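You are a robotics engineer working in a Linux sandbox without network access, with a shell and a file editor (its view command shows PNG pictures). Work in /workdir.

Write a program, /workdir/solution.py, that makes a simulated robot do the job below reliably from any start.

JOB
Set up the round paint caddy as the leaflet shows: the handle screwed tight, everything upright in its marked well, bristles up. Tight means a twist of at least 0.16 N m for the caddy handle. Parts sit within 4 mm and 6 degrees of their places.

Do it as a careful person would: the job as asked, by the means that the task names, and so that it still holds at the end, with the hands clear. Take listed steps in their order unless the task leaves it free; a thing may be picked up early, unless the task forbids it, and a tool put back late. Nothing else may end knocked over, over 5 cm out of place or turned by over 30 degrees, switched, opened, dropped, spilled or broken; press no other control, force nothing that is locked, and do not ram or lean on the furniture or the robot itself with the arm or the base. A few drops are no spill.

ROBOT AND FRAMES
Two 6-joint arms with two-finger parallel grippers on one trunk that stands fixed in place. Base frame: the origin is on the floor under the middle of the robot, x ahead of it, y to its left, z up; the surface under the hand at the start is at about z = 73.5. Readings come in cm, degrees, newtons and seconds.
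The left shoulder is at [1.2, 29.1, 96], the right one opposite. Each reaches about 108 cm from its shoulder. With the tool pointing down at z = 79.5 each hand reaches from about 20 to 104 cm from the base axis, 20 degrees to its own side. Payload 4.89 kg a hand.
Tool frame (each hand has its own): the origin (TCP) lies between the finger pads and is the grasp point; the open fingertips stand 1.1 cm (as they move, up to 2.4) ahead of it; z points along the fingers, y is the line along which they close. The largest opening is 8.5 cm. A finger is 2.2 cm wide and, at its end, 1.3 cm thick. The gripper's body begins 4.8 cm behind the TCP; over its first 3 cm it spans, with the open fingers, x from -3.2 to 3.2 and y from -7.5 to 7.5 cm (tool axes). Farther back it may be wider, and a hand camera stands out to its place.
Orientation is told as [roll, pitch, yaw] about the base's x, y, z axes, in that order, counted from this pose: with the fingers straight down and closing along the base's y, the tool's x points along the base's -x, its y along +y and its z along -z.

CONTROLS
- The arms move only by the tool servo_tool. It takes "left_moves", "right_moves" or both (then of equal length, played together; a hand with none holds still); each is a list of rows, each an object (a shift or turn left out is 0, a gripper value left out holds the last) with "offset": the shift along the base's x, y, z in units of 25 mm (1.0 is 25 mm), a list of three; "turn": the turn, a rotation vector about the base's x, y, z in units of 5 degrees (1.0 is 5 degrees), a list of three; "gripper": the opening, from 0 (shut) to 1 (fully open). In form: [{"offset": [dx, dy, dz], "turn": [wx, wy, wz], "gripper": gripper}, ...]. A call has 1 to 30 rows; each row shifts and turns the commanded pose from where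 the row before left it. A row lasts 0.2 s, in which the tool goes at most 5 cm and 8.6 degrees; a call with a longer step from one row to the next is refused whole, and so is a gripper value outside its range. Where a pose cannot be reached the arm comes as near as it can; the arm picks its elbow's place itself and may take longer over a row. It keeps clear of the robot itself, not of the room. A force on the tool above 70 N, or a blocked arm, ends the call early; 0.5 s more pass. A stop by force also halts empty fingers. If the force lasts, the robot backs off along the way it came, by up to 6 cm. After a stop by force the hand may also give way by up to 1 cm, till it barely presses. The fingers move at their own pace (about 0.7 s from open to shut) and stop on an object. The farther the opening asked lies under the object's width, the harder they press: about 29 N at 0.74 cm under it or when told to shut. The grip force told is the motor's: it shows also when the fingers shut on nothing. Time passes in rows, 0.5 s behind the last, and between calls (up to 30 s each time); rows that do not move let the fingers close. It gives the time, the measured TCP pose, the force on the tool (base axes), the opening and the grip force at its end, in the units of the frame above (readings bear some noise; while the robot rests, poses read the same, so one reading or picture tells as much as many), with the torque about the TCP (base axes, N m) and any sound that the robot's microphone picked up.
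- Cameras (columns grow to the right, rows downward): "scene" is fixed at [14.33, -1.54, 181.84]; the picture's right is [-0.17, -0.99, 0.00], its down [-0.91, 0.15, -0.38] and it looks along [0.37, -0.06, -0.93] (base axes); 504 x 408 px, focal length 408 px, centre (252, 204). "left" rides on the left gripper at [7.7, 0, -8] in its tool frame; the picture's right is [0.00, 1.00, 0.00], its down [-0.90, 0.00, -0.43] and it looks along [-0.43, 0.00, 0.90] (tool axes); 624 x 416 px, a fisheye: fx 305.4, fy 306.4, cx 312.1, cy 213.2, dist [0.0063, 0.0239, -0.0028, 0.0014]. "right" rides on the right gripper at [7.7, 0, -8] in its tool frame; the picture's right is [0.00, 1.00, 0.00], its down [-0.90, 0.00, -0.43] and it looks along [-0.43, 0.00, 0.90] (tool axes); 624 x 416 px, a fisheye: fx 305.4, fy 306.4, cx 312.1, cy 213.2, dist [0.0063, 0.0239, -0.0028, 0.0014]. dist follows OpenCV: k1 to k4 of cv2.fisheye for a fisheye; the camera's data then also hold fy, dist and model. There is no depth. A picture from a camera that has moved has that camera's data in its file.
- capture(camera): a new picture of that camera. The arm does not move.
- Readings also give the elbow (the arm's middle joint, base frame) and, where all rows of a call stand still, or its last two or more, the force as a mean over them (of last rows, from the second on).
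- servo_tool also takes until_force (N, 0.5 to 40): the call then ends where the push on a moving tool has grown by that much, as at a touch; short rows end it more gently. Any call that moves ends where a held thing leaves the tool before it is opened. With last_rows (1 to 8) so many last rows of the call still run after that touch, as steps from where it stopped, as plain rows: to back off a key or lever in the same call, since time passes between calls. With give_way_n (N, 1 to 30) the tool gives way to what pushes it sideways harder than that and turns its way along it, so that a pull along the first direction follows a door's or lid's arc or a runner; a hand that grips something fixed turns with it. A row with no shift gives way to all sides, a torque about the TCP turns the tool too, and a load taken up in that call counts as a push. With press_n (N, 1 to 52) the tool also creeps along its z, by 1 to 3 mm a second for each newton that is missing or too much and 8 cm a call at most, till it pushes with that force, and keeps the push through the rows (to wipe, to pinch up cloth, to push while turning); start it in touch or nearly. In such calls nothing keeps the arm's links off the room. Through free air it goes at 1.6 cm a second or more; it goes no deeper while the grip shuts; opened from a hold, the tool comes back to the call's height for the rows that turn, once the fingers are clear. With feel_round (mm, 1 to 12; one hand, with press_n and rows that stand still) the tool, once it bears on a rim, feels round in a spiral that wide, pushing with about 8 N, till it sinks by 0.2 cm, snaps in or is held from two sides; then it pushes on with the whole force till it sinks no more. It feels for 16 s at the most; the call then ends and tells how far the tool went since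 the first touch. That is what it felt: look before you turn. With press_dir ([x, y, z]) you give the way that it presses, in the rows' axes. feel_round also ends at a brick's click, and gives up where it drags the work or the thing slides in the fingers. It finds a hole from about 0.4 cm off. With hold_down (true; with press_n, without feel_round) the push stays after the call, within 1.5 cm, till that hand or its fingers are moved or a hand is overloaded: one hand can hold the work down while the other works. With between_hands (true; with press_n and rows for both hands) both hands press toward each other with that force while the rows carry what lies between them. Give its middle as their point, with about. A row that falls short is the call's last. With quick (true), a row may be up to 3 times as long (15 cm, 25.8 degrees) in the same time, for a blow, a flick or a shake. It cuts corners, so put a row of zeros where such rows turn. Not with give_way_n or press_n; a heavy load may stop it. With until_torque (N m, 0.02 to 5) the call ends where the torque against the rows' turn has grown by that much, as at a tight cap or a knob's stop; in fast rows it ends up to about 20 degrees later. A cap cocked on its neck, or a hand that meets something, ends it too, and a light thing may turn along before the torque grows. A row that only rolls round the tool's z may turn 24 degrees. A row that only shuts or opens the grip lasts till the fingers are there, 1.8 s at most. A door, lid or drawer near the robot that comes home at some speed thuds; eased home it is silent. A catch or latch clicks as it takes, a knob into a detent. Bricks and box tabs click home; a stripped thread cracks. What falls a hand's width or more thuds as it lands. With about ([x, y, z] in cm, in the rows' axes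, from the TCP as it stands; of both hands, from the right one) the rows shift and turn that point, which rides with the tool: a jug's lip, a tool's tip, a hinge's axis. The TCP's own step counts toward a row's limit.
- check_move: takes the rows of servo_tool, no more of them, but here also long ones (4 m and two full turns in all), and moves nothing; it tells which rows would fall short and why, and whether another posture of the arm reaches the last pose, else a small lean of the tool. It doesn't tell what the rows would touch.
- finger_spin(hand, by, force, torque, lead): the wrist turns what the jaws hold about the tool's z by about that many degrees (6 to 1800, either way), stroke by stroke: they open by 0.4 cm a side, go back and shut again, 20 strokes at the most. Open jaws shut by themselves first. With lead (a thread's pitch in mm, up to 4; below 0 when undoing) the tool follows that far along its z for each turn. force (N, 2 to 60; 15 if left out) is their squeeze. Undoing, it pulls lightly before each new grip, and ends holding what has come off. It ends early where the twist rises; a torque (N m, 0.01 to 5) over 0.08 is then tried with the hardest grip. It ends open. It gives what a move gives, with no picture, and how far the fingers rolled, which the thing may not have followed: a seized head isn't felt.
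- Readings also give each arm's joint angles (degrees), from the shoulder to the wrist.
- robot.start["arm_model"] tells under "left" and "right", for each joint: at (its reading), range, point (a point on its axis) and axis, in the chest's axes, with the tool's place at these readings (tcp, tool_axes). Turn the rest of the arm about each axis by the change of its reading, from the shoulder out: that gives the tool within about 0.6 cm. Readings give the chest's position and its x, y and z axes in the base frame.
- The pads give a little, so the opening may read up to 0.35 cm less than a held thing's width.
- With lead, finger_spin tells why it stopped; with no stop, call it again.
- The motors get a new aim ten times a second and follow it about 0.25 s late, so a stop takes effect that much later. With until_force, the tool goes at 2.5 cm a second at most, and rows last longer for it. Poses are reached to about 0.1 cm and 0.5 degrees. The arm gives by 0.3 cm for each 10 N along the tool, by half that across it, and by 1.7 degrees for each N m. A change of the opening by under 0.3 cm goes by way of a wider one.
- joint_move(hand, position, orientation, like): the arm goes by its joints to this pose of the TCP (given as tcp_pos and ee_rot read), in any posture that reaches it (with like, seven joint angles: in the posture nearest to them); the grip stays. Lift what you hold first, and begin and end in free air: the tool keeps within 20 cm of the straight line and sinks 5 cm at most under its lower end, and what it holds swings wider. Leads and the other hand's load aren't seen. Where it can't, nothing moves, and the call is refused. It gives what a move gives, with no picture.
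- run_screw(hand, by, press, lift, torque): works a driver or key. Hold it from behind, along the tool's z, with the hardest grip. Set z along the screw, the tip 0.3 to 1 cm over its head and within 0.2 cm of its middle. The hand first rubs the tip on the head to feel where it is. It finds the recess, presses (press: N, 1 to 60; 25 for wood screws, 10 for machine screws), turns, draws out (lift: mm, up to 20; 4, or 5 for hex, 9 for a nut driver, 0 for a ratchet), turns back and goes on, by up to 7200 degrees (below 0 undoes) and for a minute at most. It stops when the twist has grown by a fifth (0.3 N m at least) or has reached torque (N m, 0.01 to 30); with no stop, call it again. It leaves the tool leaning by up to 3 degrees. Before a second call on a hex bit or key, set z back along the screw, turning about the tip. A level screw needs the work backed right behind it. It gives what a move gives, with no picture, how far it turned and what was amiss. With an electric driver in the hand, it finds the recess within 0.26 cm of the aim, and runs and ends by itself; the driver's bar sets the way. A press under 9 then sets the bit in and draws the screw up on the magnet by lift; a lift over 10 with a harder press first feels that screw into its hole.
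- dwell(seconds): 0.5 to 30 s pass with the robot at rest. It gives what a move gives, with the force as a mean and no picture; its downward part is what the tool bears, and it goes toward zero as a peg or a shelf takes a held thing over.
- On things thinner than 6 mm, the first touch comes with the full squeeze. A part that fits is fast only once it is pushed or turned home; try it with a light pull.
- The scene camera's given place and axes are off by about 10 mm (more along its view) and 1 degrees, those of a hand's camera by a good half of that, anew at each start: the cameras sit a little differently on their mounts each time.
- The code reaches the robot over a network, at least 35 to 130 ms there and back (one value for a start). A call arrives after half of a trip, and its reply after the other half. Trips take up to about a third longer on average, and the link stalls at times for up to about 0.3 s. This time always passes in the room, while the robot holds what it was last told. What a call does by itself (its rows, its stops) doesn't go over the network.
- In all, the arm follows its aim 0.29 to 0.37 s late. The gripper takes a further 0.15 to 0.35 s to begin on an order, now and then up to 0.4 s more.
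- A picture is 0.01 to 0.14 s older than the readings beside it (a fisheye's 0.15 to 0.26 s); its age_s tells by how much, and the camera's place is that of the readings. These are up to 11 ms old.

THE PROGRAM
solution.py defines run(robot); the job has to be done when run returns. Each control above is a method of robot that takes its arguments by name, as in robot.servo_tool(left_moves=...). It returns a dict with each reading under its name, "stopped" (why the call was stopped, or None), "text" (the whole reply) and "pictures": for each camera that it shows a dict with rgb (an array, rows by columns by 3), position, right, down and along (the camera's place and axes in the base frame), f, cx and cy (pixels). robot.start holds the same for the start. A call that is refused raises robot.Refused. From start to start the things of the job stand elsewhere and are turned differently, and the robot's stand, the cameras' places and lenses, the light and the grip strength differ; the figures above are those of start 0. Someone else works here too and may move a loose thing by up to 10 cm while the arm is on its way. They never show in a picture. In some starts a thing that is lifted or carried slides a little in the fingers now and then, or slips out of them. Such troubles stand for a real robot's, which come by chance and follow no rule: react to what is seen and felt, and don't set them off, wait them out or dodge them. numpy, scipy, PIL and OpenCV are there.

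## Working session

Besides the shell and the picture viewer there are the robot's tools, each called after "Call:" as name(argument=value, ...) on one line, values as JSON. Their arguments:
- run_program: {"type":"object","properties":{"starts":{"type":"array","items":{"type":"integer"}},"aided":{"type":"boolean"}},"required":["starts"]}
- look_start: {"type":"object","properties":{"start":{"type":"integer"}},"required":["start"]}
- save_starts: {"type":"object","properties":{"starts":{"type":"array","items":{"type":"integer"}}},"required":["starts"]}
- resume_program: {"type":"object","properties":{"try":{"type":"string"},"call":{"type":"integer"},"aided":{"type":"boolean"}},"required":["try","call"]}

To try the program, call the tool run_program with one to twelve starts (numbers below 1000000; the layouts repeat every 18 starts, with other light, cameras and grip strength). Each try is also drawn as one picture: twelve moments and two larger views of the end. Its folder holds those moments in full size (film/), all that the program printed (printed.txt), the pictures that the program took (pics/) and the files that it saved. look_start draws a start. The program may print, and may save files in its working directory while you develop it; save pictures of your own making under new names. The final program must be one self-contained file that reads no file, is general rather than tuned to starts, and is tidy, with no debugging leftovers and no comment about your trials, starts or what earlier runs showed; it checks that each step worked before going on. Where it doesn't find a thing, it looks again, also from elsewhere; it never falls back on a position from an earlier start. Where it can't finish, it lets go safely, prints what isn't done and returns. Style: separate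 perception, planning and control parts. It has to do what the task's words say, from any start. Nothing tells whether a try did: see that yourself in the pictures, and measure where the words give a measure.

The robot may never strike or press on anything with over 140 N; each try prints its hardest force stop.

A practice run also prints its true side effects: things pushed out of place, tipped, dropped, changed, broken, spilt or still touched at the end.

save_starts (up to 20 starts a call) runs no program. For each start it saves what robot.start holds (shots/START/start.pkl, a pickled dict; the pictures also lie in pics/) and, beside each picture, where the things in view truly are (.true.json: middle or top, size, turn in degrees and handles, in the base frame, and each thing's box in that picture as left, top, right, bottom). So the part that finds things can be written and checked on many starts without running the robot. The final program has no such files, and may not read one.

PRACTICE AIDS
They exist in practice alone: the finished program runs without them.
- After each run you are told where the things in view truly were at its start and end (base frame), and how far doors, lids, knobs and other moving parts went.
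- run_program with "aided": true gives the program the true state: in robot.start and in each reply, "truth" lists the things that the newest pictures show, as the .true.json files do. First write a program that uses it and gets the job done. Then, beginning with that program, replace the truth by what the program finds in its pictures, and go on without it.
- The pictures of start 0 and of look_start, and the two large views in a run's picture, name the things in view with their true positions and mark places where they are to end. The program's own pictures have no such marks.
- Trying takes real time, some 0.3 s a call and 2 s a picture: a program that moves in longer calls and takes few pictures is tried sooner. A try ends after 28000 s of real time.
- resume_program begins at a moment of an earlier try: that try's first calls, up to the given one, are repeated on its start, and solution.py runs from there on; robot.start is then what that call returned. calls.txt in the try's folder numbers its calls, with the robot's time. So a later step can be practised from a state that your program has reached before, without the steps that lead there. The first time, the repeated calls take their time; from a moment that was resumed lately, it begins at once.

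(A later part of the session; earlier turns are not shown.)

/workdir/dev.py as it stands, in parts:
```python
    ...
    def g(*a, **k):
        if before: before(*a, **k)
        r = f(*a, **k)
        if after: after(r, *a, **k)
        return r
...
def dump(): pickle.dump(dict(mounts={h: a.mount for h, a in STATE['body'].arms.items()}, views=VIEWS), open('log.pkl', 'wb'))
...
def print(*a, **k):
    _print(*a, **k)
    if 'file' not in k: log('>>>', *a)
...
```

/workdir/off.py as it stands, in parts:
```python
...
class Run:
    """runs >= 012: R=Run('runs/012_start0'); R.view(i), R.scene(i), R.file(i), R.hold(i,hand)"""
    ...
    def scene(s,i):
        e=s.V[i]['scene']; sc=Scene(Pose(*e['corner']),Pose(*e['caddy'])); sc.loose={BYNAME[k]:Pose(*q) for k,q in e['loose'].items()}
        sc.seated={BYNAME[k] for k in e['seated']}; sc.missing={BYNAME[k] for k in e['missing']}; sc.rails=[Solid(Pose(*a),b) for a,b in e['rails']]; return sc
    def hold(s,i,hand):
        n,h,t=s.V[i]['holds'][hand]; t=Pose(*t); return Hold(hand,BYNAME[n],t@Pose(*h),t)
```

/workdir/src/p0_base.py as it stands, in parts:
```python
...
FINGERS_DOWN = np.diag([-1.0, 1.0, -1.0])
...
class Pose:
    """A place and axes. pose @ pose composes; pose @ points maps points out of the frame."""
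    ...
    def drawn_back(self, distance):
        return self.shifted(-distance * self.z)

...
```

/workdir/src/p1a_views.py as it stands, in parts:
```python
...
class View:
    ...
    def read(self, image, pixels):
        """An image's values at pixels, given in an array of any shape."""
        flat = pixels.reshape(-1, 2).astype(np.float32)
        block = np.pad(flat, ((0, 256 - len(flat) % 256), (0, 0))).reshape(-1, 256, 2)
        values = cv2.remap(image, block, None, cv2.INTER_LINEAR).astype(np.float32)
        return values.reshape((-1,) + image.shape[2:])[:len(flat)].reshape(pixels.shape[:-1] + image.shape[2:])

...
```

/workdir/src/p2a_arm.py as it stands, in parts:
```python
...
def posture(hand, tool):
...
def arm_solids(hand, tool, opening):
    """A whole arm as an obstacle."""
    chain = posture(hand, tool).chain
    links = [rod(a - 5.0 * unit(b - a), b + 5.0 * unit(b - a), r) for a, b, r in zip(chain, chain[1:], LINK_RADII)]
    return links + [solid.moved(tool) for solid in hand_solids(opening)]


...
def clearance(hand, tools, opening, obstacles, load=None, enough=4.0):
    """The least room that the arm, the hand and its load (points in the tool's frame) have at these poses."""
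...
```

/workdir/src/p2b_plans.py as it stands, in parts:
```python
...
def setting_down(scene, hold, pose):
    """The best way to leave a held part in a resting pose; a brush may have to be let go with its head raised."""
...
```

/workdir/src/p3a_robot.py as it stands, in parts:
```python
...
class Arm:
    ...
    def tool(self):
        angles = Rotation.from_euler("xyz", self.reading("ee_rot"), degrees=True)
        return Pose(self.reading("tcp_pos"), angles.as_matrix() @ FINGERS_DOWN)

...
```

Call:
run_program(starts=[5,6,8,14], aided=true)

```text
start 5: the program ran to its end; ended at 1424 s after 677 calls; force stops 0; side effects: none; picture: runs/021_start5/film.png
truly, at the start (base frame, cm): round paint caddy middle [68.5, -1.0, 76.3], turned -90.0 degrees; sealed base coat jar middle [58.3, -23.1, 77.2], turned 4.0 degrees; sealed silver glitter bottle middle [60.5, 40.3, 79.3], turned 162.0 degrees; sealed gold glitter bottle middle [54.3, -40.5, 79.3], turned 7.0 degrees; sealed silver metallic bottle middle [56.0, -33.3, 78.6], turned 133.0 degrees; sealed gold metallic bottle middle [60.0, 29.7, 78.6], turned -43.0 degrees; sealed pearl metallic bottle middle [53.3, 23.8, 78.6], turned 112.0 degrees; sealed flake pot middle [61.8, 17.9, 76.8], turned 165.0 degrees; blue mixing beaker middle [68.5, 38.4, 76.3], turned 129.0 degrees; fine detail brush middle [83.9, -24.5, 75.1], turned 5.0 degrees; narrow chip brush middle [79.4, -24.8, 75.1], turned 5.0 degrees; wide chip brush middle [72.7, -25.4, 75.1], turned 5.0 degrees; caddy handle middle [80.1, -37.4, 79.1], turned -85.0 degrees; brass knob middle [58.0, -49.5, 74.4], turned 90.0 degrees; brass knob middle [65.0, -49.5, 74.4], turned 90.0 degrees; brush rest middle [77.4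, -23.9, 74.3], turned -85.0 degrees
truly, at the end (base frame, cm): round paint caddy middle [68.5, -1.0, 76.3], turned -90.0 degrees; sealed base coat jar middle [69.8, 8.3, 78.4], turned -36.0 degrees; sealed silver glitter bottle middle [60.5, 40.3, 79.3], turned 162.0 degrees; sealed gold glitter bottle middle [54.3, -40.5, 79.3], turned 7.0 degrees; sealed silver metallic bottle middle [59.0, -1.0, 79.8], turned -157.0 degrees; sealed gold metallic bottle middle [60.0, 29.7, 78.6], turned -43.0 degrees; sealed pearl metallic bottle middle [53.3, 23.8, 78.6], turned 112.0 degrees; sealed flake pot middle [69.3, -10.4, 78.0], turned 150.0 degrees; blue mixing beaker middle [68.5, 38.4, 76.3], turned 129.0 degrees; fine detail brush middle [83.9, -24.5, 75.1], turned 5.0 degrees; narrow chip brush middle [77.7, 0.5, 83.1], turned 99.0 degrees; wide chip brush middle [72.7, -25.4, 75.1], turned 5.0 degrees; caddy handle middle [68.5, -1.0, 83.5], turned -91.0 degrees; brass knob middle [58.0, -49.5, 74.4], turned 90.0 degrees; easel mast middle [64.0, -55.5, 74.2], turned -90.0 degrees; brass knob middle [65.0, -49.5, 74.4], turned 90.0 degrees
Trying again: the right hand was stopped: the arm fell short.
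Trying again: the right hand was stopped: the arm fell short.
Trying again: the right hand was stopped: the arm fell short.
Trying again: the narrow brush is no longer where it was.
Trying again: the narrow brush is no longer where it was.
Trying again: the right hand was stopped: the arm fell short.
Trying again: the fingers did not get hold of the narrow brush.

start 6: the program ran to its end; ended at 1212 s after 554 calls; force stops 0; side effects: none; picture: runs/021_start6/film.png
truly, at the start (base frame, cm): round paint caddy middle [61.1, 4.7, 76.3], turned -92.0 degrees; sealed base coat jar middle [60.6, -22.9, 77.2], turned -106.0 degrees; sealed silver glitter bottle middle [55.2, 31.4, 79.3], turned 147.0 degrees; sealed gold glitter bottle middle [57.8, -34.8, 79.3], turned -81.0 degrees; sealed silver metallic bottle middle [82.4, -2.8, 78.6], turned -132.0 degrees; sealed gold metallic bottle middle [65.2, 25.2, 78.6], turned -5.0 degrees; sealed pearl metallic bottle middle [63.2, 35.4, 78.6], turned -9.0 degrees; sealed flake pot middle [58.8, 23.7, 76.8], turned -116.0 degrees; blue mixing beaker middle [59.1, 43.7, 76.3], turned 2.0 degrees; fine detail brush middle [81.5, -22.7, 75.1], turned -3.0 degrees; narrow chip brush middle [77.0, -22.4, 75.1], turned -3.0 degrees; wide chip brush middle [70.3, -22.1, 75.1], turned -3.0 degrees; caddy handle middle [53.9, -13.2, 79.1], turned 16.0 degrees; little moon picture middle [74.5, -46.5, 79.8], turned -90.0 degrees; brass knob middle [60.0, -44.5, 74.4], turned 90.0 degrees; leaflet middle [79.1, 41.8, 86.8], turned -89.0 degrees
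truly, at the end (base frame, cm): round paint caddy middle [61.1, 4.7, 76.3], turned -92.0 degrees; sealed base coat jar middle [51.3, 25.9, 77.2], turned -91.0 degrees; sealed silver glitter bottle middle [59.0, -19.2, 75.2], turned 86.0 degrees; sealed gold glitter bottle middle [57.8, -34.8, 79.3], turned -81.0 degrees; sealed silver metallic bottle middle [51.6, 5.1, 79.8], turned 130.0 degrees; sealed gold metallic bottle middle [65.2, 25.2, 78.6], turned -5.0 degrees; sealed pearl metallic bottle middle [63.2, 35.4, 78.6], turned -9.0 degrees; sealed flake pot middle [58.8, -11.6, 75.7], turned -66.0 degrees; blue mixing beaker middle [59.1, 43.7, 76.3], turned 2.0 degrees; fine detail brush middle [81.6, -22.7, 75.1], turned -3.0 degrees; narrow chip brush middle [77.1, -22.4, 75.1], turned -3.0 degrees; wide chip brush middle [68.2, 10.9, 83.1], turned -49.0 degrees; caddy handle middle [61.1, 4.7, 83.5], turned 40.0 degrees; brass knob middle [53.0, -44.5, 74.4], turned 90.0 degrees; easel mast middle [59.0, -50.5, 74.2], turned -90.0 degrees; easel mast middle [59.0, -55.5, 74.2], turned -90.0 degrees
FAIL flake pot the flake pot cannot be found
Trying again: the silver glitter is no longer where it was.
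FAIL silver glitter the silver glitter cannot be found

start 8: the program crashed; ended at 807 s after 362 calls; force stops 0; side effects: none; picture: runs/021_start8/film.png
truly, at the start (base frame, cm): round paint caddy middle [73.5, 9.0, 76.3], turned -90.0 degrees; sealed base coat jar middle [62.1, -10.6, 77.2], turned -122.0 degrees; sealed silver glitter bottle middle [68.7, 42.4, 79.3], turned -30.0 degrees; sealed gold glitter bottle middle [70.4, -27.8, 79.3], turned 147.0 degrees; sealed silver metallic bottle middle [60.9, -23.7, 78.6], turned 102.0 degrees; sealed gold metallic bottle middle [57.9, 29.4, 78.6], turned -5.0 degrees; sealed pearl metallic bottle middle [65.7, 48.6, 78.6], turned 72.0 degrees; sealed flake pot middle [71.1, 26.8, 76.8], turned 74.0 degrees; blue mixing beaker middle [65.4, 35.3, 76.3], turned 5.0 degrees; fine detail brush middle [89.8, -19.6, 75.1], turned 1.0 degrees; narrow chip brush middle [85.3, -19.6, 75.1], turned 1.0 degrees; wide chip brush middle [78.5, -19.7, 75.1], turned 1.0 degrees; caddy handle middle [71.0, -11.4, 79.1], turned 117.0 degrees; leaflet middle [87.3, 46.9, 86.8], turned -92.0 degrees; brass knob middle [63.0, -39.5, 74.4], turned 90.0 degrees; brass knob middle [70.0, -39.5, 74.4], turned 90.0 degrees
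truly, at the end (base frame, cm): round paint caddy middle [73.5, 9.1, 76.3], turned -91.0 degrees; sealed base coat jar middle [62.1, -10.6, 77.2], turned -122.0 degrees; sealed silver glitter bottle middle [69.2, 17.5, 80.5], turned 150.0 degrees; sealed gold glitter bottle middle [70.4, -27.8, 79.3], turned 147.0 degrees; sealed silver metallic bottle middle [60.9, -23.7, 78.6], turned 102.0 degrees; sealed gold metallic bottle middle [65.3, 4.3, 79.8], turned 92.0 degrees; sealed pearl metallic bottle middle [65.7, 48.6, 78.6], turned 72.0 degrees; sealed flake pot middle [71.1, 26.8, 76.8], turned 74.0 degrees; blue mixing beaker middle [79.5, 2.0, 77.5], turned -150.0 degrees; fine detail brush middle [89.9, -19.6, 75.1], turned 1.0 degrees; narrow chip brush middle [86.1, -19.7, 75.1], turned -10.0 degrees; wide chip brush middle [78.6, -19.7, 75.1], turned 1.0 degrees; caddy handle middle [73.5, 9.1, 83.5], turned 37.0 degrees; brush rest middle [83.4, -18.6, 74.3], turned -89.0 degrees; easel base middle [67.5, -64.0, 76.1], turned -90.0 degrees; brass knob middle [63.0, -39.5, 74.4], turned 90.0 degrees
Trying again: the caddy handle is no longer where it was.
Trying again: the left hand was stopped: the arm fell short.
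Setting down: the left hand was stopped: the arm fell short.
Setting down: the left hand was stopped: the arm fell short.
Setting down: the left hand was stopped: the arm fell short.
Trying again: the left hand was stopped: the arm fell short.
Traceback (most recent call last):
  File "solution.py", line 2356, in run
    try: _run(robot)
         ~~~~^^^^^^^
  File "solution.py", line 2384, in _run
    try: lay_down(w, p, rng)
         ~~~~~~~~^^^^^^^^^^^
  File "solution.py", line 2367, in lay_down
    pick = relay_picks(sc, part)[0]; w.pick(pick); arm = w.arms[pick.hand]; hold = arm.hold
           ~~~~~~~~~~~~~~~~~~~~~^^^
IndexError: list index out of range

start 14: the program ran to its end; ended at 846 s after 397 calls; force stops 0; side effects: none; picture: runs/021_start14/film.png
truly, at the start (base frame, cm): round paint caddy middle [73.1, -0.7, 76.3], turned -92.0 degrees; sealed base coat jar middle [60.5, -19.3, 77.2], turned -94.0 degrees; sealed silver glitter bottle middle [63.5, 30.7, 79.3], turned 118.0 degrees; sealed gold glitter bottle middle [62.5, -37.0, 79.3], turned 5.0 degrees; sealed silver metallic bottle middle [66.3, -29.5, 78.6], turned -8.0 degrees; sealed gold metallic bottle middle [63.8, 46.0, 78.6], turned 150.0 degrees; sealed pearl metallic bottle middle [64.7, 20.0, 78.6], turned -94.0 degrees; sealed flake pot middle [74.7, 17.7, 76.8], turned -24.0 degrees; blue mixing beaker middle [72.5, 32.4, 76.3], turned -91.0 degrees; fine detail brush middle [91.8, -25.3, 75.1], turned 0.0 degrees; narrow chip brush middle [87.3, -25.3, 75.1], turned 0.0 degrees; wide chip brush middle [80.5, -25.2, 75.1], turned 0.0 degrees; caddy handle middle [70.0, -20.0, 79.1], turned 98.0 degrees; brass knob middle [63.0, -49.5, 74.4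], turned 90.0 degrees; brass knob middle [70.0, -49.5, 74.4], turned 90.0 degrees; easel mast middle [69.0, -55.5, 74.2], turned -90.0 degrees
truly, at the end (base frame, cm): round paint caddy middle [73.1, -0.7, 76.3], turned -94.0 degrees; sealed base coat jar middle [60.5, -19.3, 77.2], turned -94.0 degrees; sealed silver glitter bottle middle [69.2, 7.8, 80.5], turned 171.0 degrees; sealed gold glitter bottle middle [62.5, -37.0, 79.3], turned 5.0 degrees; sealed silver metallic bottle middle [63.7, -0.1, 79.8], turned -157.0 degrees; sealed gold metallic bottle middle [63.8, 46.0, 78.6], turned 150.0 degrees; sealed pearl metallic bottle middle [64.7, 20.0, 78.6], turned -94.0 degrees; sealed flake pot middle [74.7, 17.7, 76.8], turned -24.0 degrees; blue mixing beaker middle [79.0, -8.1, 77.5], turned -127.0 degrees; fine detail brush middle [82.4, -3.9, 83.1], turned -150.0 degrees; narrow chip brush middle [87.2, -25.3, 75.1], turned -1.0 degrees; wide chip brush middle [80.4, -25.2, 75.1], turned -1.0 degrees; caddy handle middle [73.1, -0.7, 83.5], turned 117.0 degrees; brass knob middle [63.0, -49.5, 74.4], turned 90.0 degrees; easel mast middle [69.0, -55.5, 74.2], turned -90.0 degrees; easel mast middle [69.0, -60.5, 74.2], turned -90.0 degrees
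Trying again: there is no room for the fingers at the silver metallic.
```

```bash
cd /workdir; for s in 5 8; do echo == $s; cut -c1-215 runs/021_start$s/log.txt | grep -v "the force on the tool changed\|finger_spin\| caddy v" | sed -n '4,200p' | grep -v "recheck v[0-9,]* missing \[[^]]*\]$" | head -105; done
```

```text
== 5
[52]  grip r [ 80.14 -37.44  83.91] [-0.1 -0.1 30. ] F[ 0.4 -0.5 -0.7] o3.55 width 3.52 err [ 0.03 -0.02 -0.01]
[55] NOT LAID
[55] PUT_AWAY
[55] SET_DOWN
[64]  recheck v16 missing [] [56.35 12.72 79.1 ] moved [-0.01 -0.12  0.  ] q 0.52 TRUE [56.4, 12.7, 79.1] tilt 0 yaw -85.0
[64] PLAN caddy handle  left lean 0 cost 0.5  t 121.2 cpu 22 mem 313 17:47
[68]  recheck v17 missing [] [56.39 12.68 79.1 ] moved [ 0.04 -0.04  0.  ] q 0.53 TRUE [56.4, 12.7, 79.1] tilt 0 yaw -85.0
[73]  grip l [56.4  12.63 83.89] [ -0.2   0.  -14.7] F[-0.4  0.7  1.1] o3.51 width 3.52 err [-0.02 -0.04  0.01]
[76] SCREW_IN
[82]  lower left 0.50 err [0.   0.01 0.5 ] l [68.51 -1.01 88.79] [ -0.1   0.  -29.5] F[ 0.2 -0.7 -0.3] o3.51
[87] RESULT ok caddy handle
[90]  recheck v21 missing ['flake pot'] [61.8  17.93 76.8 ] moved [0. 0. 0.] q 0.00 TRUE [65.0, 27.4, 76.8] tilt 0 yaw 160.0
[90] lay trouble the flake pot is no longer where it was
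[102]  seat flake pot v22,23,24,25 None sh 0.28 pr 0.96 [ 69.31 -10.39  78.  ] TRUE [65.0, 27.4, 76.8] tilt 0 yaw 160.0
[102]  find_missing v22,23,24,25 missing [] {'flake pot': ([65.0, 27.3, 76.8], np.float64(1.0))}
[102] PLAN flake pot  left lean 0 cost 1.3  t 298.6 cpu 26 mem 313 17:49
[105]  recheck v26 missing [] [65.02 27.31 76.8 ] moved [-0.01  0.02  0.  ] q 0.80 TRUE [65.0, 27.4, 76.8] tilt 0 yaw 160.0
[112]  grip l [64.98 27.27 79.28] [  0.2  -0.2 -14.6] F[ 0.8 -0.9 -0.6] o4.36 width 4.40 err [ 0.03 -0.05  0.02]
[121]  lower left -0.00 err [-0.03  0.01 -0.  ] l [ 69.23 -10.38  80.48] [  0.1  -0.4 -24.8] F[-0.2  0.4 -0.7] o4.36
[127]  seat flake pot v30 (array([-0.03, -0.03,  0.  ]), 'lean 0.0') sh 0.68 pr 1.00 [ 69.31 -10.4   78.  ] TRUE [69.3, -10.4, 78.0] tilt 0 yaw 150.0
[127] RESULT ok flake pot
[130]  recheck v31 missing [] [ 58.31 -23.16  77.2 ] moved [-0.09  0.22  0.  ] q 0.72 TRUE [58.3, -23.1, 77.2] tilt 0 yaw 4.0
[134]  grip l [ 58.28 -23.19  79.25] [ -0.3   0.1 -45. ] F[ 0.8  0.7 -0.6] o5.55 width 5.64 err [-0.   -0.04 -0.05]
[142] LAID base coat jar [ 62.36 -25.16  73.5 ]
[155]  seat base coat jar v33,34,35,36 None sh 0.29 pr 0.04 [69.79  8.27 78.4 ] TRUE [63.7, -17.7, 76.3] tilt 90 yaw 62.0
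[155]  find_missing v33,34,35,36 missing [] {'base coat jar': ([63.7, -17.8, 76.3], np.float64(0.0))}
[155] PLAN base coat jar  left lean 90 cost 9.2 relay [ 56.36 -21.16  73.5 ] t 399.0 cpu 36 mem 313 17:50
[160]  recheck v37 missing [] [ 63.76 -17.8   76.32] moved [ 0.04 -0.01  0.  ] q 0.96 TRUE [63.7, -17.7, 76.3] tilt 90 yaw 62.0
[171]  grip l [ 61.58 -17.56  77.66] [-29.8   0.1 152.5] F[ 0.1 -0.4 -0.2] o5.57 width 5.64 err [-0.05  0.02  0.01]
[174] SET_DOWN
[183]  recheck v40 missing ['fine brush', 'narrow brush', 'wide brush', 'base coat jar'] [ 56.36 -21.16  77.2 ] moved [0. 0. 0.] q 0.00 TRUE [56.4, -21.2, 77.2] tilt 0 yaw -43.0
[196]  seat base coat jar v41,42,43,44 None sh 0.23 pr 0.02 [69.79  8.27 78.4 ] TRUE [56.4, -21.2, 77.2] tilt 0 yaw -43.0
[196]  find_missing v41,42,43,44 missing [] {}
[196] PLAN base coat jar  right lean 0 cost 0.6  t 485.1 cpu 40 mem 313 17:50
[199]  recheck v45 missing [] [ 56.41 -21.22  77.2 ] moved [0.03 0.04 0.  ] q 0.43 TRUE [56.4, -21.2, 77.2] tilt 0 yaw -43.0
[205]  grip r [ 56.42 -21.23  79.13] [-0.1  0.4 15.3] F[0.5 0.4 0.2] o5.57 width 5.64 err [-0.01 -0.01  0.07]
[214]  lower left 0.03 err [0.04 0.08 0.03] r [69.85  8.37 80.36] [ 0.   0.3 22.4] F[ 0.   0.1 -1.6] o5.57
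[220]  seat base coat jar v49 (array([0.  , 0.02, 0.  ]), 'lean 0.0') sh 0.73 pr 1.00 [69.82  8.3  78.4 ] TRUE [69.8, 8.3, 78.4] tilt 0 yaw -36.0
[220] RESULT ok base coat jar
[223]  recheck v50 missing [] [ 55.93 -33.4   78.6 ] moved [-0.03 -0.07  0.  ] q 0.75 TRUE [56.0, -33.3, 78.6] tilt 0 yaw 133.0
[229]  grip r [ 55.82 -33.47  80.8 ] [-0.2 -0.2 29.9] F[-1.3  0.3 -0.1] o3.46 width 3.36 err [ 0.13 -0.01 -0.  ]
[237] LAID silver metallic [ 60.36 -29.16  73.5 ]
[249]  seat silver metallic v52,53,54,55 None sh 0.23 pr 0.00 [59.11 -1.01 79.8 ] TRUE [61.7, -29.1, 75.2] tilt 90 yaw -81.0
[249]  find_missing v52,53,54,55 missing [] {'silver metallic': ([61.6, -29.1, 75.2], np.float64(0.0))}
[249] PLAN silver metallic  right lean 60 cost 1.1  t 583.2 cpu 47 mem 313 17:51
[252]  recheck v56 missing [] [ 61.75 -29.12  75.18] moved [0.12 0.03 0.  ] q 0.65 TRUE [61.7, -29.1, 75.2] tilt 90 yaw -81.0
[263]  grip r [ 64.46 -28.59  76.14] [-0.4 30.   9.3] F[-0.5  0.5 -0.5] o3.43 width 3.36 err [-0.    0.06 -0.09]
[273]  lower left 0.07 err [0.11 0.02 0.08] r [58.09 -1.28 82.63] [ -0.4 -60.5  14.9] F[-0.3 -0.5  1. ] o3.43
[279]  seat silver metallic v60 (array([-0.16, -0.01,  0.  ]), 'lean 0.0') sh 0.56 pr 0.95 [58.99 -1.07 79.8 ] TRUE [59.0, -1.0, 79.8] tilt 0 yaw -157.0
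[279] RESULT ok silver metallic
[282]  recheck v61 missing [] [ 79.36 -24.88  75.12] moved [-0.03 -0.05  0.  ] q 0.85 TRUE [79.4, -24.8, 75.1] tilt 90 yaw 5.0
[286]  grip r [ 79.21 -22.49  76.74] [ -0.2   0.  -85.1] F[ 0.6  0.8 -0.6] o1.59 width 1.60 err [-0.    0.04  0.04]
[294] LAID narrow brush [ 60.36 -37.56  73.92]
[306]  seat narrow brush v63,64,65,66 None sh 0.11 pr 0.75 [77.67  0.41 83.1 ] TRUE [60.4, -29.2, 73.9] tilt 90 yaw 18.0
[306]  find_missing v63,64,65,66 missing ['narrow brush'] {}
[318]  seat narrow brush v67,68,69,70 None sh 0.13 pr 0.32 [77.67  0.41 83.1 ] TRUE [60.4, -29.2, 73.9] tilt 90 yaw 18.0
[318]  find_missing v67,68,69,70 missing [] {'narrow brush': ([60.5, -29.2, 73.9], np.float64(0.0))}
[318] PLAN narrow brush  right lean 90 cost 3.4  t 709.9 cpu 65 mem 313 17:53
[321]  recheck v71 missing [] [ 60.33 -29.24  73.92] moved [-0.07  0.01  0.  ] q 0.83 TRUE [60.4, -29.2, 73.9] tilt 90 yaw 18.0
[326]  grip r [ 59.6  -26.92  75.95] [ -0.2  -0.3 -72.1] F[-0.1  0.5  0.1] o1.6 width 1.60 err [ 0.02  0.03 -0.01]
[329] PASS_OVER
[336]   held v74,73 LOCATE foot [6.02 0.   2.24] d [0.04 0.   0.2 ] swing -1.0 share 0.52 mid [ 60.45 -28.12  87.84] [ 60.43 -28.16  87.79] TRUE [60.5, -28.1, 87.8] tilt 55 yaw -90.0
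[342]  grip l [ 57.35 -26.25  90.44] [ 44.7 -35.5 -90.3] F[-0.4  1.6 -0.3] o0.86 width 0.84 err [-0.02  0.08  0.01]
[344] >>> Trying again: the right hand was stopped: the arm fell short.
[344] PUT_AWAY
[345] SET_DOWN
[353]  recheck v76 missing ['narrow brush'] [ 56.36 -23.16  73.92] moved [0. 0. 0.] q 0.00 TRUE [53.5, -23.7, 73.9] tilt 90 yaw -175.0
[366]  seat narrow brush v77,78,79,80 None sh 0.18 pr 0.41 [77.67  0.41 83.1 ] TRUE [53.5, -23.7, 73.9] tilt 90 yaw -175.0
[366]  find_missing v77,78,79,80 missing ['narrow brush'] {}
[378]  seat narrow brush v81,82,83,84 None sh 0.18 pr 0.23 [77.67  0.41 83.1 ] TRUE [53.5, -23.7, 73.9] tilt 90 yaw -175.0
[378]  find_missing v81,82,83,84 missing [] {'narrow brush': ([53.4, -23.8, 73.9], np.float64(0.0))}
[378] PLAN narrow brush  right lean 90 cost 3.4  t 844.1 cpu 79 mem 313 17:54
[381]  recheck v85 missing [] [ 53.46 -23.71  73.94] moved [-0.07  0.06  0.  ] q 0.82 TRUE [53.5, -23.7, 73.9] tilt 90 yaw -175.0
[387]  grip r [ 53.62 -26.09  75.95] [-0.1  0.  94.4] F[ 0.9  0.4 -0.5] o1.59 width 1.60 err [-0.02  0.02 -0.01]
[390] PASS_OVER
[396]   held v88,87 LOCATE foot [5.96 0.   2.36] d [-0.05  0.    0.33] swing -1.6 share 0.55 mid [ 60.36 -28.03  88.04] [ 60.26 -28.05  88.02] TRUE [60.4, -28.0, 88.0] tilt 55 yaw -90.0
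[402]  grip l [ 57.17 -26.11  90.69] [ 44.2 -35.8 -90.3] F[-0.7  0.7 -0.2] o0.88 width 0.84 err [ 0.03  0.04 -0.02]
[404] >>> Trying again: the right hand was stopped: the arm fell short.
[404] PUT_AWAY
[405] SET_DOWN
[413]  recheck v90 missing ['narrow brush'] [ 56.36 -23.16  73.92] moved [0. 0. 0.] q 0.00 TRUE [54.7, -23.7, 73.9] tilt 90 yaw 3.0
[426]  seat narrow brush v91,92,93,94 None sh 0.19 pr 0.39 [77.67  0.41 83.1 ] TRUE [54.7, -23.7, 73.9] tilt 90 yaw 3.0
[426]  find_missing v91,92,93,94 missing ['narrow brush'] {}
[438]  seat narrow brush v95,96,97,98 None sh 0.16 pr 0.23 [77.67  0.41 83.1 ] TRUE [54.7, -23.7, 73.9] tilt 90 yaw 3.0
[438]  find_missing v95,96,97,98 missing [] {}
[438] PLAN narrow brush  right lean 90 cost 3.8  t 967.2 cpu 90 mem 313 17:56
[441]  recheck v99 missing [] [ 54.69 -23.62  73.91] moved [-0.01  0.05  0.  ] q 0.88 TRUE [54.7, -23.7, 73.9] tilt 90 yaw 3.0
[449]  grip r [ 54.81 -26.01  75.95] [ 0.5  0.1 92.8] F[-0.6 -0.8 -0.1] o1.61 width 1.60 err [-0.    0.03  0.01]
[452] PASS_OVER
[458]   held v102,101 LOCATE foot [6.02 0.   2.03] d [ 0.02  0.   -0.  ] swing 0.2 share 0.49 mid [ 60.3  -28.09  87.87] [ 60.31 -28.1   87.85] TRUE [60.4, -28.1, 87.9] tilt 55 yaw 89.0
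[466]  grip l [ 57.09 -26.25  90.41] [ 45.8 -36.  -90.5] F[0.9 0.8 0.2] o0.88 width 0.84 err [-0.01 -0.   -0.01]
[468] >>> Trying again: the right hand was stopped: the arm fell short.
[468] PUT_AWAY
[469] SET_DOWN
[477]  recheck v104 missing ['narrow brush'] [ 56.36 -23.16  73.92] moved [0. 0. 0.] q 0.00 TRUE [51.9, -23.2, 73.9] tilt 90 yaw -12.0
[490]  seat narrow brush v105,106,107,108 None sh 0.19 pr 0.42 [77.67  0.41 83.1 ] TRUE [51.9, -23.2, 73.9] tilt 90 yaw -12.0
[490]  find_missing v105,106,107,108 missing ['narrow brush'] {}
[502]  seat narrow brush v109,110,111,112 None sh 0.16 pr 0.25 [77.67  0.41 83.1 ] TRUE [51.9, -23.2, 73.9] tilt 90 yaw -12.0
[502]  find_missing v109,110,111,112 missing [] {'narrow brush': ([51.8, -23.3, 74.0], np.float64(0.01))}
[502] PLAN narrow brush  right lean 90 cost 3.3  t 1089.1 cpu 100 mem 313 17:57
[505]  recheck v113 missing ['narrow brush'] [ 51.84 -23.28  73.97] moved [0. 0. 0.] q 0.32 TRUE [51.9, -23.2, 73.9] tilt 90 yaw -12.0
[505] >>> Trying again: the narrow brush is no longer where it was.
[517]  seat narrow brush v114,115,116,117 None sh 0.18 pr 0.29 [77.67  0.41 83.1 ] TRUE [51.9, -23.2, 73.9] tilt 90 yaw -12.0
[517]  find_missing v114,115,116,117 missing [] {}
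[517] PLAN narrow brush  right lean 90 cost 3.3  t 1116.5 cpu 102 mem 313 17:57
== 8
[53]  grip l [ 70.95 -11.33  83.92] [  0.1   0.2 -30.1] F[-0.7  0.2  0.7] o3.58 width 3.52 err [ 0.01  0.02 -0.02]
[61] LAID caddy handle [81.35 -7.08 73.5 ]
[74]  find_missing v15,16,17,18 missing [] {'caddy handle': ([82.6, -10.5, 76.6], np.float64(0.21))}
[74] PLAN caddy handle  left lean 30 cost 5.4 relay [61.35 22.92 73.5 ] t 140.4 cpu 29 mem 314 17:47
[78]  recheck v19 missing ['caddy handle'] [ 82.64 -10.53  76.61] moved [0. 0. 0.] q 0.00 TRUE [87.0, -8.4, 75.2] tilt 90 yaw -50.0
[78] >>> Trying again: the caddy handle is no longer where it was.
[91]  find_missing v20,21,22,23 missing [] {'caddy handle': ([87.0, -8.3, 75.3], np.float64(0.0))}
[91] PLAN caddy handle  left lean 75 cost 5.5 relay [61.35 22.92 73.5 ] t 184.3 cpu 39 mem 314 17:47
[95]  recheck v24 missing [] [86.96 -8.34 75.26] moved [-0.03 -0.06  0.  ] q 0.75 TRUE [87.0, -8.4, 75.2] tilt 90 yaw -50.0
[100]  grip l [ 82.65 -11.36  77.  ] [  15.4   14.5 -136.2] F[-0.3 -0.7  0.3] o3.6 width 3.52 err [ 0.04  0.03 -0.06]
[103] SET_DOWN
[112]  recheck v27 missing [] [61.74 23.06 79.1 ] moved [0.39 0.13 0.  ] q 0.56 TRUE [61.5, 23.0, 79.1] tilt 0 yaw 45.0
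[112] PLAN caddy handle  left lean 0 cost 0.5  t 234.8 cpu 40 mem 314 17:48
[115]  recheck v28 missing [] [61.57 22.99 79.1 ] moved [-0.17 -0.07  0.  ] q 0.58 TRUE [61.5, 23.0, 79.1] tilt 0 yaw 45.0
[122]  grip l [61.53 22.97 83.84] [ 0.1 -0.1  0.2] F[0.4 0.1 0. ] o3.43 width 3.52 err [ 0.04 -0.02  0.06]
[125] SCREW_IN
[134]  lower left 0.52 err [0.06 0.03 0.52] l [73.46  9.04 88.76] [  0.3  -0.1 -14.7] F[0.4 0.4 0.1] o3.43
[139] RESULT ok caddy handle
[142]  recheck v32 missing [] [65.4 35.3 76.3] moved [-0.02 -0.09  0.  ] q 0.82 TRUE [65.4, 35.3, 76.3] tilt 0 yaw 5.0
[149]  grip l [65.45 35.33 79.14] [ 0.   0.1 15.3] F[-0.5 -0.3  0.4] o4.86 width 4.94 err [-0.06  0.02  0.06]
[158] LAID mixing beaker [83.35 -7.08 73.5 ]
[171]  seat mixing beaker v34,35,36,37 None sh 0.48 pr 0.00 [79.75  2.08 77.5 ] TRUE [82.5, -10.0, 75.9] tilt 89 yaw 116.0
[171]  find_missing v34,35,36,37 missing [] {'mixing beaker': ([82.5, -10.0, 76.0], np.float64(0.0))}
[171] PLAN mixing beaker  left lean 45 cost 4.6  t 453.3 cpu 48 mem 314 17:50
[175]  recheck v38 missing [] [82.41 -9.93 75.97] moved [-0.07  0.06  0.  ] q 0.86 TRUE [82.5, -10.0, 75.9] tilt 89 yaw 116.0
[181]  grip l [ 79.02 -11.72  76.99] [  20.7   43.1 -135. ] F[ 0.   0.7 -0.2] o4.93 width 4.94 err [ 0.07  0.08 -0.05]
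[191]  lower left 2.81 err [-0.04 -0.07  2.8 ] l [78.85  1.4  84.14] [  0.  -44.7  41. ] F[-0.8 -0.2  1.1] o4.93
[200]  lower left 2.81 err [-0.06 -0.02  2.81] l [78.78  1.47 84.14] [ -0.2 -44.8  40.5] F[ 0.4  0.  -0.3] o4.93
[201] SHOW_LOAD
[207]   held v43,42 LOCATE foot [3.87 0.   5.53] d [-0.08  0.    0.11] swing -0.7 share 0.77 mid [64.51 29.4  90.88] [64.61 29.4  90.87] TRUE [64.5, 29.4, 90.9] tilt 3 yaw 170.0
[214]  lower left 0.16 err [0.06 0.03 0.16] l [78.74  1.39 81.52] [ -0.1 -44.1  41. ] F[ 0.1  0.1 -0.3] o4.91
[220]  seat mixing beaker v46 (array([0.06, 0.08, 0.  ]), 'lean 0.0') sh 0.59 pr 0.95 [79.65  2.13 77.5 ] TRUE [79.5, 2.0, 77.5] tilt 0 yaw -150.0
[220] RESULT ok mixing beaker
[223]  recheck v47 missing [] [68.69 42.37 79.3 ] moved [-0.03 -0.05  0.  ] q 0.80 TRUE [68.7, 42.4, 79.3] tilt 0 yaw -30.0
[228]  grip l [68.63 42.33 80.8 ] [  0.1  -0.5 -15.1] F[ 0.8  0.2 -0.3] o3.48 width 3.36 err [ 0.05 -0.06 -0.  ]
[236] LAID silver glitter [69.35 58.92 73.5 ]
[248]  seat silver glitter v49,50,51,52 None sh 0.20 pr 0.00 [69.22 17.61 80.5 ] TRUE [68.7, 59.4, 75.2] tilt 90 yaw -109.0
[248]  find_missing v49,50,51,52 missing [] {'silver glitter': ([68.7, 59.5, 75.2], np.float64(0.0))}
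[248] PLAN silver glitter  left lean 30 cost 5.0  t 602.1 cpu 56 mem 314 17:52
[251]  recheck v53 missing [] [68.84 59.39 75.18] moved [ 0.08 -0.11  0.  ] q 0.67 TRUE [68.7, 59.4, 75.2] tilt 90 yaw -109.0
[257]  grip l [67.72 59.79 75.63] [ -0.1  59.6 161.3] F[0.6 0.  4.2] o3.45 width 3.36 err [ 0.05 -0.02  0.07]
[267]  lower left 0.06 err [0.09 0.01 0.06] l [68.9  17.5  81.75] [  0.1 -30.   -3. ] F[-0.4  0.3 -0.1] o3.45
[273]  seat silver glitter v57 (array([0.03, 0.08, 0.  ]), 'lean 0.0') sh 0.76 pr 0.90 [69.22 17.48 80.5 ] TRUE [69.2, 17.5, 80.5] tilt 0 yaw 150.0
[273] RESULT ok silver glitter
[276]  recheck v58 missing [] [57.89 29.4  78.6 ] moved [-0.08 -0.    0.  ] q 0.78 TRUE [57.9, 29.4, 78.6] tilt 0 yaw -5.0
[282]  grip l [57.92 29.37 80.85] [-0.2  0.1 -0.1] F[0.2 0.4 0.2] o3.45 width 3.36 err [-0.03 -0.03 -0.05]
[290] LAID gold metallic [69.35 36.92 73.5 ]
[302]  seat gold metallic v60,61,62,63 None sh 0.08 pr 0.00 [65.34  4.41 79.8 ] TRUE [71.5, 34.4, 75.2] tilt 90 yaw -41.0
[302]  find_missing v60,61,62,63 missing [] {'gold metallic': ([71.5, 34.5, 75.2], np.float64(0.0))}
[302] PLAN gold metallic  left lean 90 cost 4.9 relay [61.35 34.92 73.5 ] t 699.5 cpu 65 mem 314 17:53
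[306]  recheck v64 missing [] [71.39 34.49 75.18] moved [-0.11  0.05  0.  ] q 0.62 TRUE [71.5, 34.4, 75.2] tilt 90 yaw -41.0
[311]  grip l [70.58 33.52 75.82] [   0.     0.  -130.6] F[0.1 0.2 2.4] o3.44 width 3.36 err [-0.06  0.02  0.  ]
[314] SET_DOWN
[316] >>> Trying again: the left hand was stopped: the arm fell short.
[316] PUT_AWAY
[316] SET_DOWN
[317] >>> Setting down: the left hand was stopped: the arm fell short.
[317] SET_DOWN
[318] >>> Setting down: the left hand was stopped: the arm fell short.
[318] SET_DOWN
[319] >>> Setting down: the left hand was stopped: the arm fell short.
[319] LET_DOWN
[323] >>> Trying again: the left hand was stopped: the arm fell short.
[335]  seat gold metallic v66,67,68,69 None sh 0.25 pr 0.14 [65.34  4.41 79.8 ] TRUE [60.9, 35.1, 78.6] tilt 0 yaw 107.0
[335]  find_missing v66,67,68,69 missing [] {'gold metallic': ([60.9, 35.1, 78.6], np.float64(1.0))}
[335] PLAN gold metallic  left lean 0 cost 0.5  t 765.1 cpu 68 mem 314 17:53
[338]  recheck v70 missing [] [60.87 35.15 78.6 ] moved [0.01 0.   0.  ] q 0.86 TRUE [60.9, 35.1, 78.6] tilt 0 yaw 107.0
[347]  grip l [60.89 35.06 80.78] [0.  0.4 0. ] F[-0.8 -0.2  1.2] o3.49 width 3.36 err [-0.02 -0.09  0.02]
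[356]  lower left 0.06 err [ 0.05 -0.13  0.06] l [65.35  4.31 82.04] [ -0.2   0.4 -15. ] F[ 0.4  0.3 -1.2] o3.49
[362]  seat gold metallic v74 (array([ 0.01, -0.08,  0.  ]), 'lean 0.0') sh 0.73 pr 0.99 [65.27  4.43 79.8 ] TRUE [65.3, 4.3, 79.8] tilt 0 yaw 92.0
[362] RESULT ok gold metallic
[362] Traceback (most recent call last):
  File "solution.py", line 2356, in run
    try: _run(robot)
         ~~~~^^^^^^^
  File "solution.py", line 2384, in _run
    try: lay_down(w, p, rng)
         ~~~~~~~~^^^^^^^^^^^
  File "solution.py", line 2367, in lay_down
    pick = relay_picks(sc, part)[0]; w.pick(pick); arm = w.arms[pick.hand]; hold = arm.hold
           ~~~~~~~~~~~~~~~~~~~~~^^^
IndexError: list index out of range

[362] END t 807.1 cpu 70
```

```bash
cd /workdir; export OMP_NUM_THREADS=1 OPENBLAS_NUM_THREADS=1; cut -c1-215 runs/021_start5/log.txt | grep -v "the force on the tool changed\|finger_spin\| caddy v" | awk -F'[][]' '$2>517' | head -50;  for s in 6 14; do echo == $s; cut -c1-215 runs/021_start$s/log.txt | grep "LAID\|>>>\|find_missing\|PLAN\|RESULT\|lower left [1-9]" | cut -c1-170; done; cat > /tmp/a.py <<'E'
exec(open('/workdir/off.py').read())
R=Run('runs/021_start5'); g=R.hold(74,'right').tool
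def info(h,t):
    p=posture(h,t); return t.place,t.z,'stretch %.0f roll %.0f bend %.0f'%(p.stretch,p.roll,p.bend),np.round(p.chain[2:]).tolist()
for b in (0,4,8.5): print(*info('right',g.drawn_back(b)))
t=Pose((57.35,-26.25,90.44),Rotation.from_euler('xyz',[44.7,-35.5,-90.3],degrees=True).as_matrix()@FINGERS_DOWN); print(*info('left',t))
print([clearance('right',[g.drawn_back(b)],4.5,arm_solids('left',t,0.9),enough=20) for b in (0,4,8.5)])
R=Run('runs/021_start8'); sc=R.scene(65); h=R.hold(65,'left'); pl=setting_down(sc,h,Pose((61.35,34.92,73.5)))
for b in (0,7): print(*info('left',pl.tool.drawn_back(b)))
pickle.dump([(g.place,g.axes),(t.place,t.axes),(pl.tool.place,pl.tool.axes)],open('/tmp/poses.pkl','wb'))
E
python3 /tmp/a.py
```

```text
[520]  recheck v118 missing ['narrow brush'] [ 51.8  -23.29  73.97] moved [0. 0. 0.] q 0.28 TRUE [51.9, -23.2, 73.9] tilt 90 yaw -12.0
[520] >>> Trying again: the narrow brush is no longer where it was.
[532]  seat narrow brush v119,120,121,122 None sh 0.10 pr 0.55 [77.67  0.41 83.1 ] TRUE [51.9, -23.2, 73.9] tilt 90 yaw -12.0
[532]  recheck v119,120,121,122 missing []
[532]  find_missing v119,120,121,122 missing [] {}
[532] PLAN narrow brush  right lean 90 cost 3.3  t 1142.2 cpu 104 mem 313 17:57
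[535]  recheck v123 missing [] [ 51.87 -23.25  73.97] moved [0.04 0.07 0.  ] q 0.77 TRUE [51.9, -23.2, 73.9] tilt 90 yaw -12.0
[539]  grip r [ 51.37 -25.64  75.99] [ 0.3 -0.6 77.2] F[ 0.7 -0.2  0.1] o1.61 width 1.60 err [ 0.03 -0.02 -0.04]
[542] PASS_OVER
[548]   held v126,125 LOCATE foot [5.88 0.   2.28] d [-0.1   0.    0.24] swing -1.0 share 0.58 mid [ 60.34 -28.11  88.09] [ 60.2  -28.11  88.09] TRUE [60.3, -28.1, 88.1] tilt 55 yaw 90.0
[555]  grip l [ 57.08 -26.22  90.67] [ 44.5 -36.  -89.9] F[-0.1 -0.8 -0.3] o0.88 width 0.84 err [ 0.03 -0.03  0.03]
[557] >>> Trying again: the right hand was stopped: the arm fell short.
[557] PUT_AWAY
[558] SET_DOWN
[566]  recheck v128 missing ['narrow brush'] [ 56.36 -23.16  73.92] moved [0. 0. 0.] q 0.00 TRUE [57.1, -23.9, 74.7] tilt 87 yaw -94.0
[579]  seat narrow brush v129,130,131,132 None sh 0.23 pr 0.44 [77.67  0.41 83.1 ] TRUE [57.1, -23.9, 74.7] tilt 87 yaw -94.0
[579]  recheck v129,130,131,132 missing ['narrow brush']
[579]  find_missing v129,130,131,132 missing ['narrow brush'] {}
[591]  seat narrow brush v133,134,135,136 None sh 0.18 pr 0.20 [77.67  0.41 83.1 ] TRUE [57.1, -23.9, 74.7] tilt 87 yaw -94.0
[591]  recheck v133,134,135,136 missing ['narrow brush']
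[591]  find_missing v133,134,135,136 missing [] {'narrow brush': ([57.1, -23.9, 74.8], np.float64(0.0))}
[591] PLAN narrow brush  right lean 90 cost 2.0  t 1259.7 cpu 119 mem 313 17:59
[594]  recheck v137 missing [] [ 57.14 -23.56  74.8 ] moved [-0.01  0.36  0.  ] q 0.82 TRUE [57.1, -23.9, 74.7] tilt 87 yaw -94.0
[599]  grip r [ 56.99 -25.9   76.47] [-0.3 -0.2 85.5] F[ 0.4  0.2 -0.1] o0.79 width 0.84 err [-0.06 -0.03  0.  ]
[602] PASS_OVER
[608]   held v140,139 LOCATE foot [7.88 0.   1.96] d [1.82 0.   0.31] swing -0.2 share 0.80 mid [ 60.36 -28.09  88.  ] [ 60.97 -29.26  86.72] TRUE [60.4, -28.3, 87.7] tilt 52 yaw -41.0
[616] >>> Trying again: the fingers did not get hold of the narrow brush.
[616] PUT_AWAY
[617] SET_DOWN
[626]  recheck v142 missing [] [ 57.   -24.84  73.92] moved [ 0.17 -1.69  0.  ] q 0.90 TRUE [57.0, -24.8, 73.9] tilt 90 yaw 3.0
[626] PLAN narrow brush  left lean 90 cost 3.1  t 1332.0 cpu 121 mem 313 18:00
[630]  recheck v143 missing [] [ 56.99 -24.82  73.92] moved [0.04 0.02 0.  ] q 0.90 TRUE [57.0, -24.8, 73.9] tilt 90 yaw 3.0
[638]  grip l [ 56.85 -22.48  75.93] [ -0.1  -0.1 -86.9] F[-0.3  0.   0. ] o1.58 width 1.60 err [-0.05 -0.02  0.  ]
[641] PASS_OVER
[648]   held v146,145 LOCATE foot [6.08 0.   2.21] d [0.02 0.   0.21] swing -1.0 share 0.64 mid [67.39 18.97 87.96] [67.42 18.96 87.89] TRUE [67.4, 19.0, 88.0] tilt 55 yaw 37.0
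[655]  grip r [69.19 15.79 90.57] [53.8 -9.3 36.9] F[-0.2  0.5  1.2] o0.89 width 0.84 err [ 0.05  0.05 -0.02]
[661]   held v148,147 LOCATE foot [-0.07  0.   12.9 ] d [-0.02  0.   -0.02] swing -0.1 share 0.88 mid [67.4  18.98 87.92] [67.41 18.97 87.93] TRUE [67.4, 19.0, 87.9] tilt 54 yaw 37.0
[670]  lower left 0.07 err [-0.09  0.05  0.08] r [77.74  0.44 87.67] [ 0.2 -0.1 98.9] F[0.2 0.4 0. ] o0.89
[676]  seat narrow brush v151 (array([-0.1 ,  0.07,  0.  ]), 'lean 0.0') sh 0.58 pr 1.00 [77.77  0.47 83.1 ] TRUE [77.7, 0.5, 83.1] tilt 0 yaw 99.0
[676] RESULT ok narrow brush
[677] END t 1424.4 cpu 123
== 6
[42]  find_missing v0,1,2,3,4,5,6,7,8,9,10,11,12 missing [] {}
[54] NOT LAID
[62] PLAN caddy handle  right lean 0 cost 0.5  t 113.3 cpu 24 mem 309 17:47
[90] RESULT ok caddy handle
[110] LAID flake pot [ 59.29 -13.97  73.5 ]
[123]  find_missing v23,24,25,26 missing ['flake pot'] {}
[135]  find_missing v27,28,29,30 missing ['flake pot'] {}
[148]  find_missing v31,32,33,34 missing ['flake pot'] {}
[161]  find_missing v35,36,37,38 missing ['flake pot'] {}
[174]  find_missing v39,40,41,42 missing ['flake pot'] {}
[186]  find_missing v43,44,45,46 missing ['flake pot'] {}
[199]  find_missing v47,48,49,50 missing ['flake pot'] {}
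[211]  find_missing v51,52,53,54 missing ['flake pot'] {}
[211] RESULT FAIL flake pot the flake pot cannot be found TRUE [59.9, -12.2, 75.7] tilt 90 yaw -47.0
[211] >>> FAIL flake pot the flake pot cannot be found
[232] LAID silver glitter [ 59.29 -13.97  73.5 ]
[245]  find_missing v57,58,59,60 missing ['silver glitter'] {}
[257]  find_missing v61,62,63,64 missing ['silver glitter'] {}
[270]  find_missing v65,66,67,68 missing [] {'silver glitter': ([62.1, -17.3, 75.2], np.float64(0.0))}
[270] PLAN silver glitter CLEAR base coat jar right lean 0 cost 0.6 relay [51.29 26.03 73.5 ] t 657.4 cpu 105 mem 309 17:53
[296] PLAN silver glitter  right lean 60 cost 2.3  t 713.0 cpu 106 mem 309 17:53
[299] >>> Trying again: the silver glitter is no longer where it was.
[311]  find_missing v74,75,76,77 missing ['silver glitter'] {}
[323]  find_missing v78,79,80,81 missing ['silver glitter'] {}
[336]  find_missing v82,83,84,85 missing ['silver glitter'] {}
[349]  find_missing v86,87,88,89 missing ['silver glitter'] {}
[362]  find_missing v90,91,92,93 missing ['silver glitter'] {}
[374]  find_missing v94,95,96,97 missing ['silver glitter'] {}
[387]  find_missing v98,99,100,101 missing ['silver glitter'] {}
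[399]  find_missing v102,103,104,105 missing ['silver glitter'] {}
[399] RESULT FAIL silver glitter the silver glitter cannot be found TRUE [61.5, -16.3, 77.3] tilt 66 yaw 39.0
[399] >>> FAIL silver glitter the silver glitter cannot be found
[418] LAID silver metallic [ 57.29 -13.97  73.5 ]
[430]  find_missing v108,109,110,111 missing [] {'silver metallic': ([51.9, -27.3, 75.2], np.float64(0.0))}
[430] PLAN silver metallic  right lean 60 cost 3.2  t 990.2 cpu 155 mem 309 17:56
[460]  lower left 3.15 err [ 0.05 -0.21  3.15] r [50.19  4.45 85.85] [  0.1 -57.7  12.9] F[-0.3 -0.3  0.2] o3.44
[476] RESULT ok silver metallic
[491] LAID wide brush [ 57.29 -30.37  73.92]
[503]  find_missing v123,124,125,126 missing [] {'wide brush': ([57.2, -21.9, 76.6], np.float64(-0.34))}
[503] PLAN wide brush  right lean 90 cost 2.3  t 1113.5 cpu 166 mem 309 17:58
[553] RESULT ok wide brush
== 14
[42]  find_missing v0,1,2,3,4,5,6,7,8,9,10,11,12 missing [] {}
[53] NOT LAID
[74]  find_missing v17,18,19,20 missing [] {}
[74] PLAN caddy handle  left lean 0 cost 0.5  t 135.4 cpu 25 mem 311 17:47
[99] RESULT ok caddy handle
[112] NOT LAID
[121] PLAN mixing beaker  right lean 0 cost 0.6  t 326.1 cpu 28 mem 311 17:49
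[147] RESULT ok mixing beaker
[165] LAID silver glitter [69.44 36.91 73.5 ]
[177]  find_missing v36,37,38,39 missing [] {'silver glitter': ([70.2, 30.9, 75.2], np.float64(0.0))}
[177] PLAN silver glitter  right lean 30 cost 3.6  t 424.8 cpu 36 mem 311 17:50
[204] RESULT ok silver glitter
[222] LAID silver metallic [69.44 36.91 73.5 ]
[235]  find_missing v47,48,49,50 missing [] {'silver metallic': ([70.8, 23.6, 75.2], np.float64(0.0))}
[235] PLAN silver metallic  left lean 90 cost 6.5 relay [61.44 12.91 73.5 ] t 543.2 cpu 46 mem 311 17:51
[239] >>> Trying again: there is no room for the fingers at the silver metallic.
[239] PLAN silver metallic  right lean 90 cost 8.5 relay [61.44 12.91 73.5 ] t 561.7 cpu 48 mem 311 17:51
[274]  find_missing v56,57,58,59 missing [] {}
[274] PLAN silver metallic  left lean 0 cost 0.6  t 636.0 cpu 51 mem 311 17:52
[302] RESULT ok silver metallic
[322] LAID fine brush [69.44 45.31 73.92]
[335]  find_missing v67,68,69,70 missing [] {'fine brush': ([70.0, 38.0, 74.0], np.float64(-0.01))}
[335] PLAN fine brush  left lean 90 cost 2.6  t 746.1 cpu 57 mem 311 17:53
[396] RESULT ok fine brush
[ 63.6  -28.28  87.65] [-0.7  -0.41 -0.58] stretch 72 roll 148 bend -18 [[39.0, -37.0, 122.0], [76.0, -32.0, 110.0], [75.0, -19.0, 110.0], [81.0, -18.0, 102.0]]
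[ 66.41 -26.64  89.97] [-0.7  -0.41 -0.58] stretch 76 roll 147 bend -17 [[41.0, -37.0, 119.0], [79.0, -31.0, 112.0], [77.0, -18.0, 112.0], [83.0, -17.0, 104.0]]
[ 69.58 -24.79  92.58] [-0.7  -0.41 -0.58] stretch 80 roll 147 bend -17 [[44.0, -36.0, 113.0], [83.0, -29.0, 115.0], [81.0, -16.0, 115.0], [87.0, -15.0, 107.0]]
[ 57.35 -26.25  90.44] [ 0.7  -0.42 -0.58] stretch 60 roll -34 bend 14 [[28.0, 18.0, 124.0], [46.0, -3.0, 96.0], [36.0, -12.0, 96.0], [40.0, -16.0, 104.0]]
[3.4018082007677592, 4.075057944297598, 7.446049842029393]
[60.73 34.75 79.86] [0.97 0.26 0.  ] stretch 41 roll 0 bend 15 [[47.0, 42.0, 108.0], [37.0, 42.0, 70.0], [37.0, 28.0, 70.0], [37.0, 28.0, 80.0]]
[53.97 32.94 79.86] [0.97 0.26 0.  ] stretch 37 roll 0 bend 19 [[47.0, 39.0, 106.0], [32.0, 40.0, 70.0], [31.0, 27.0, 70.0], [31.0, 27.0, 80.0]]
```

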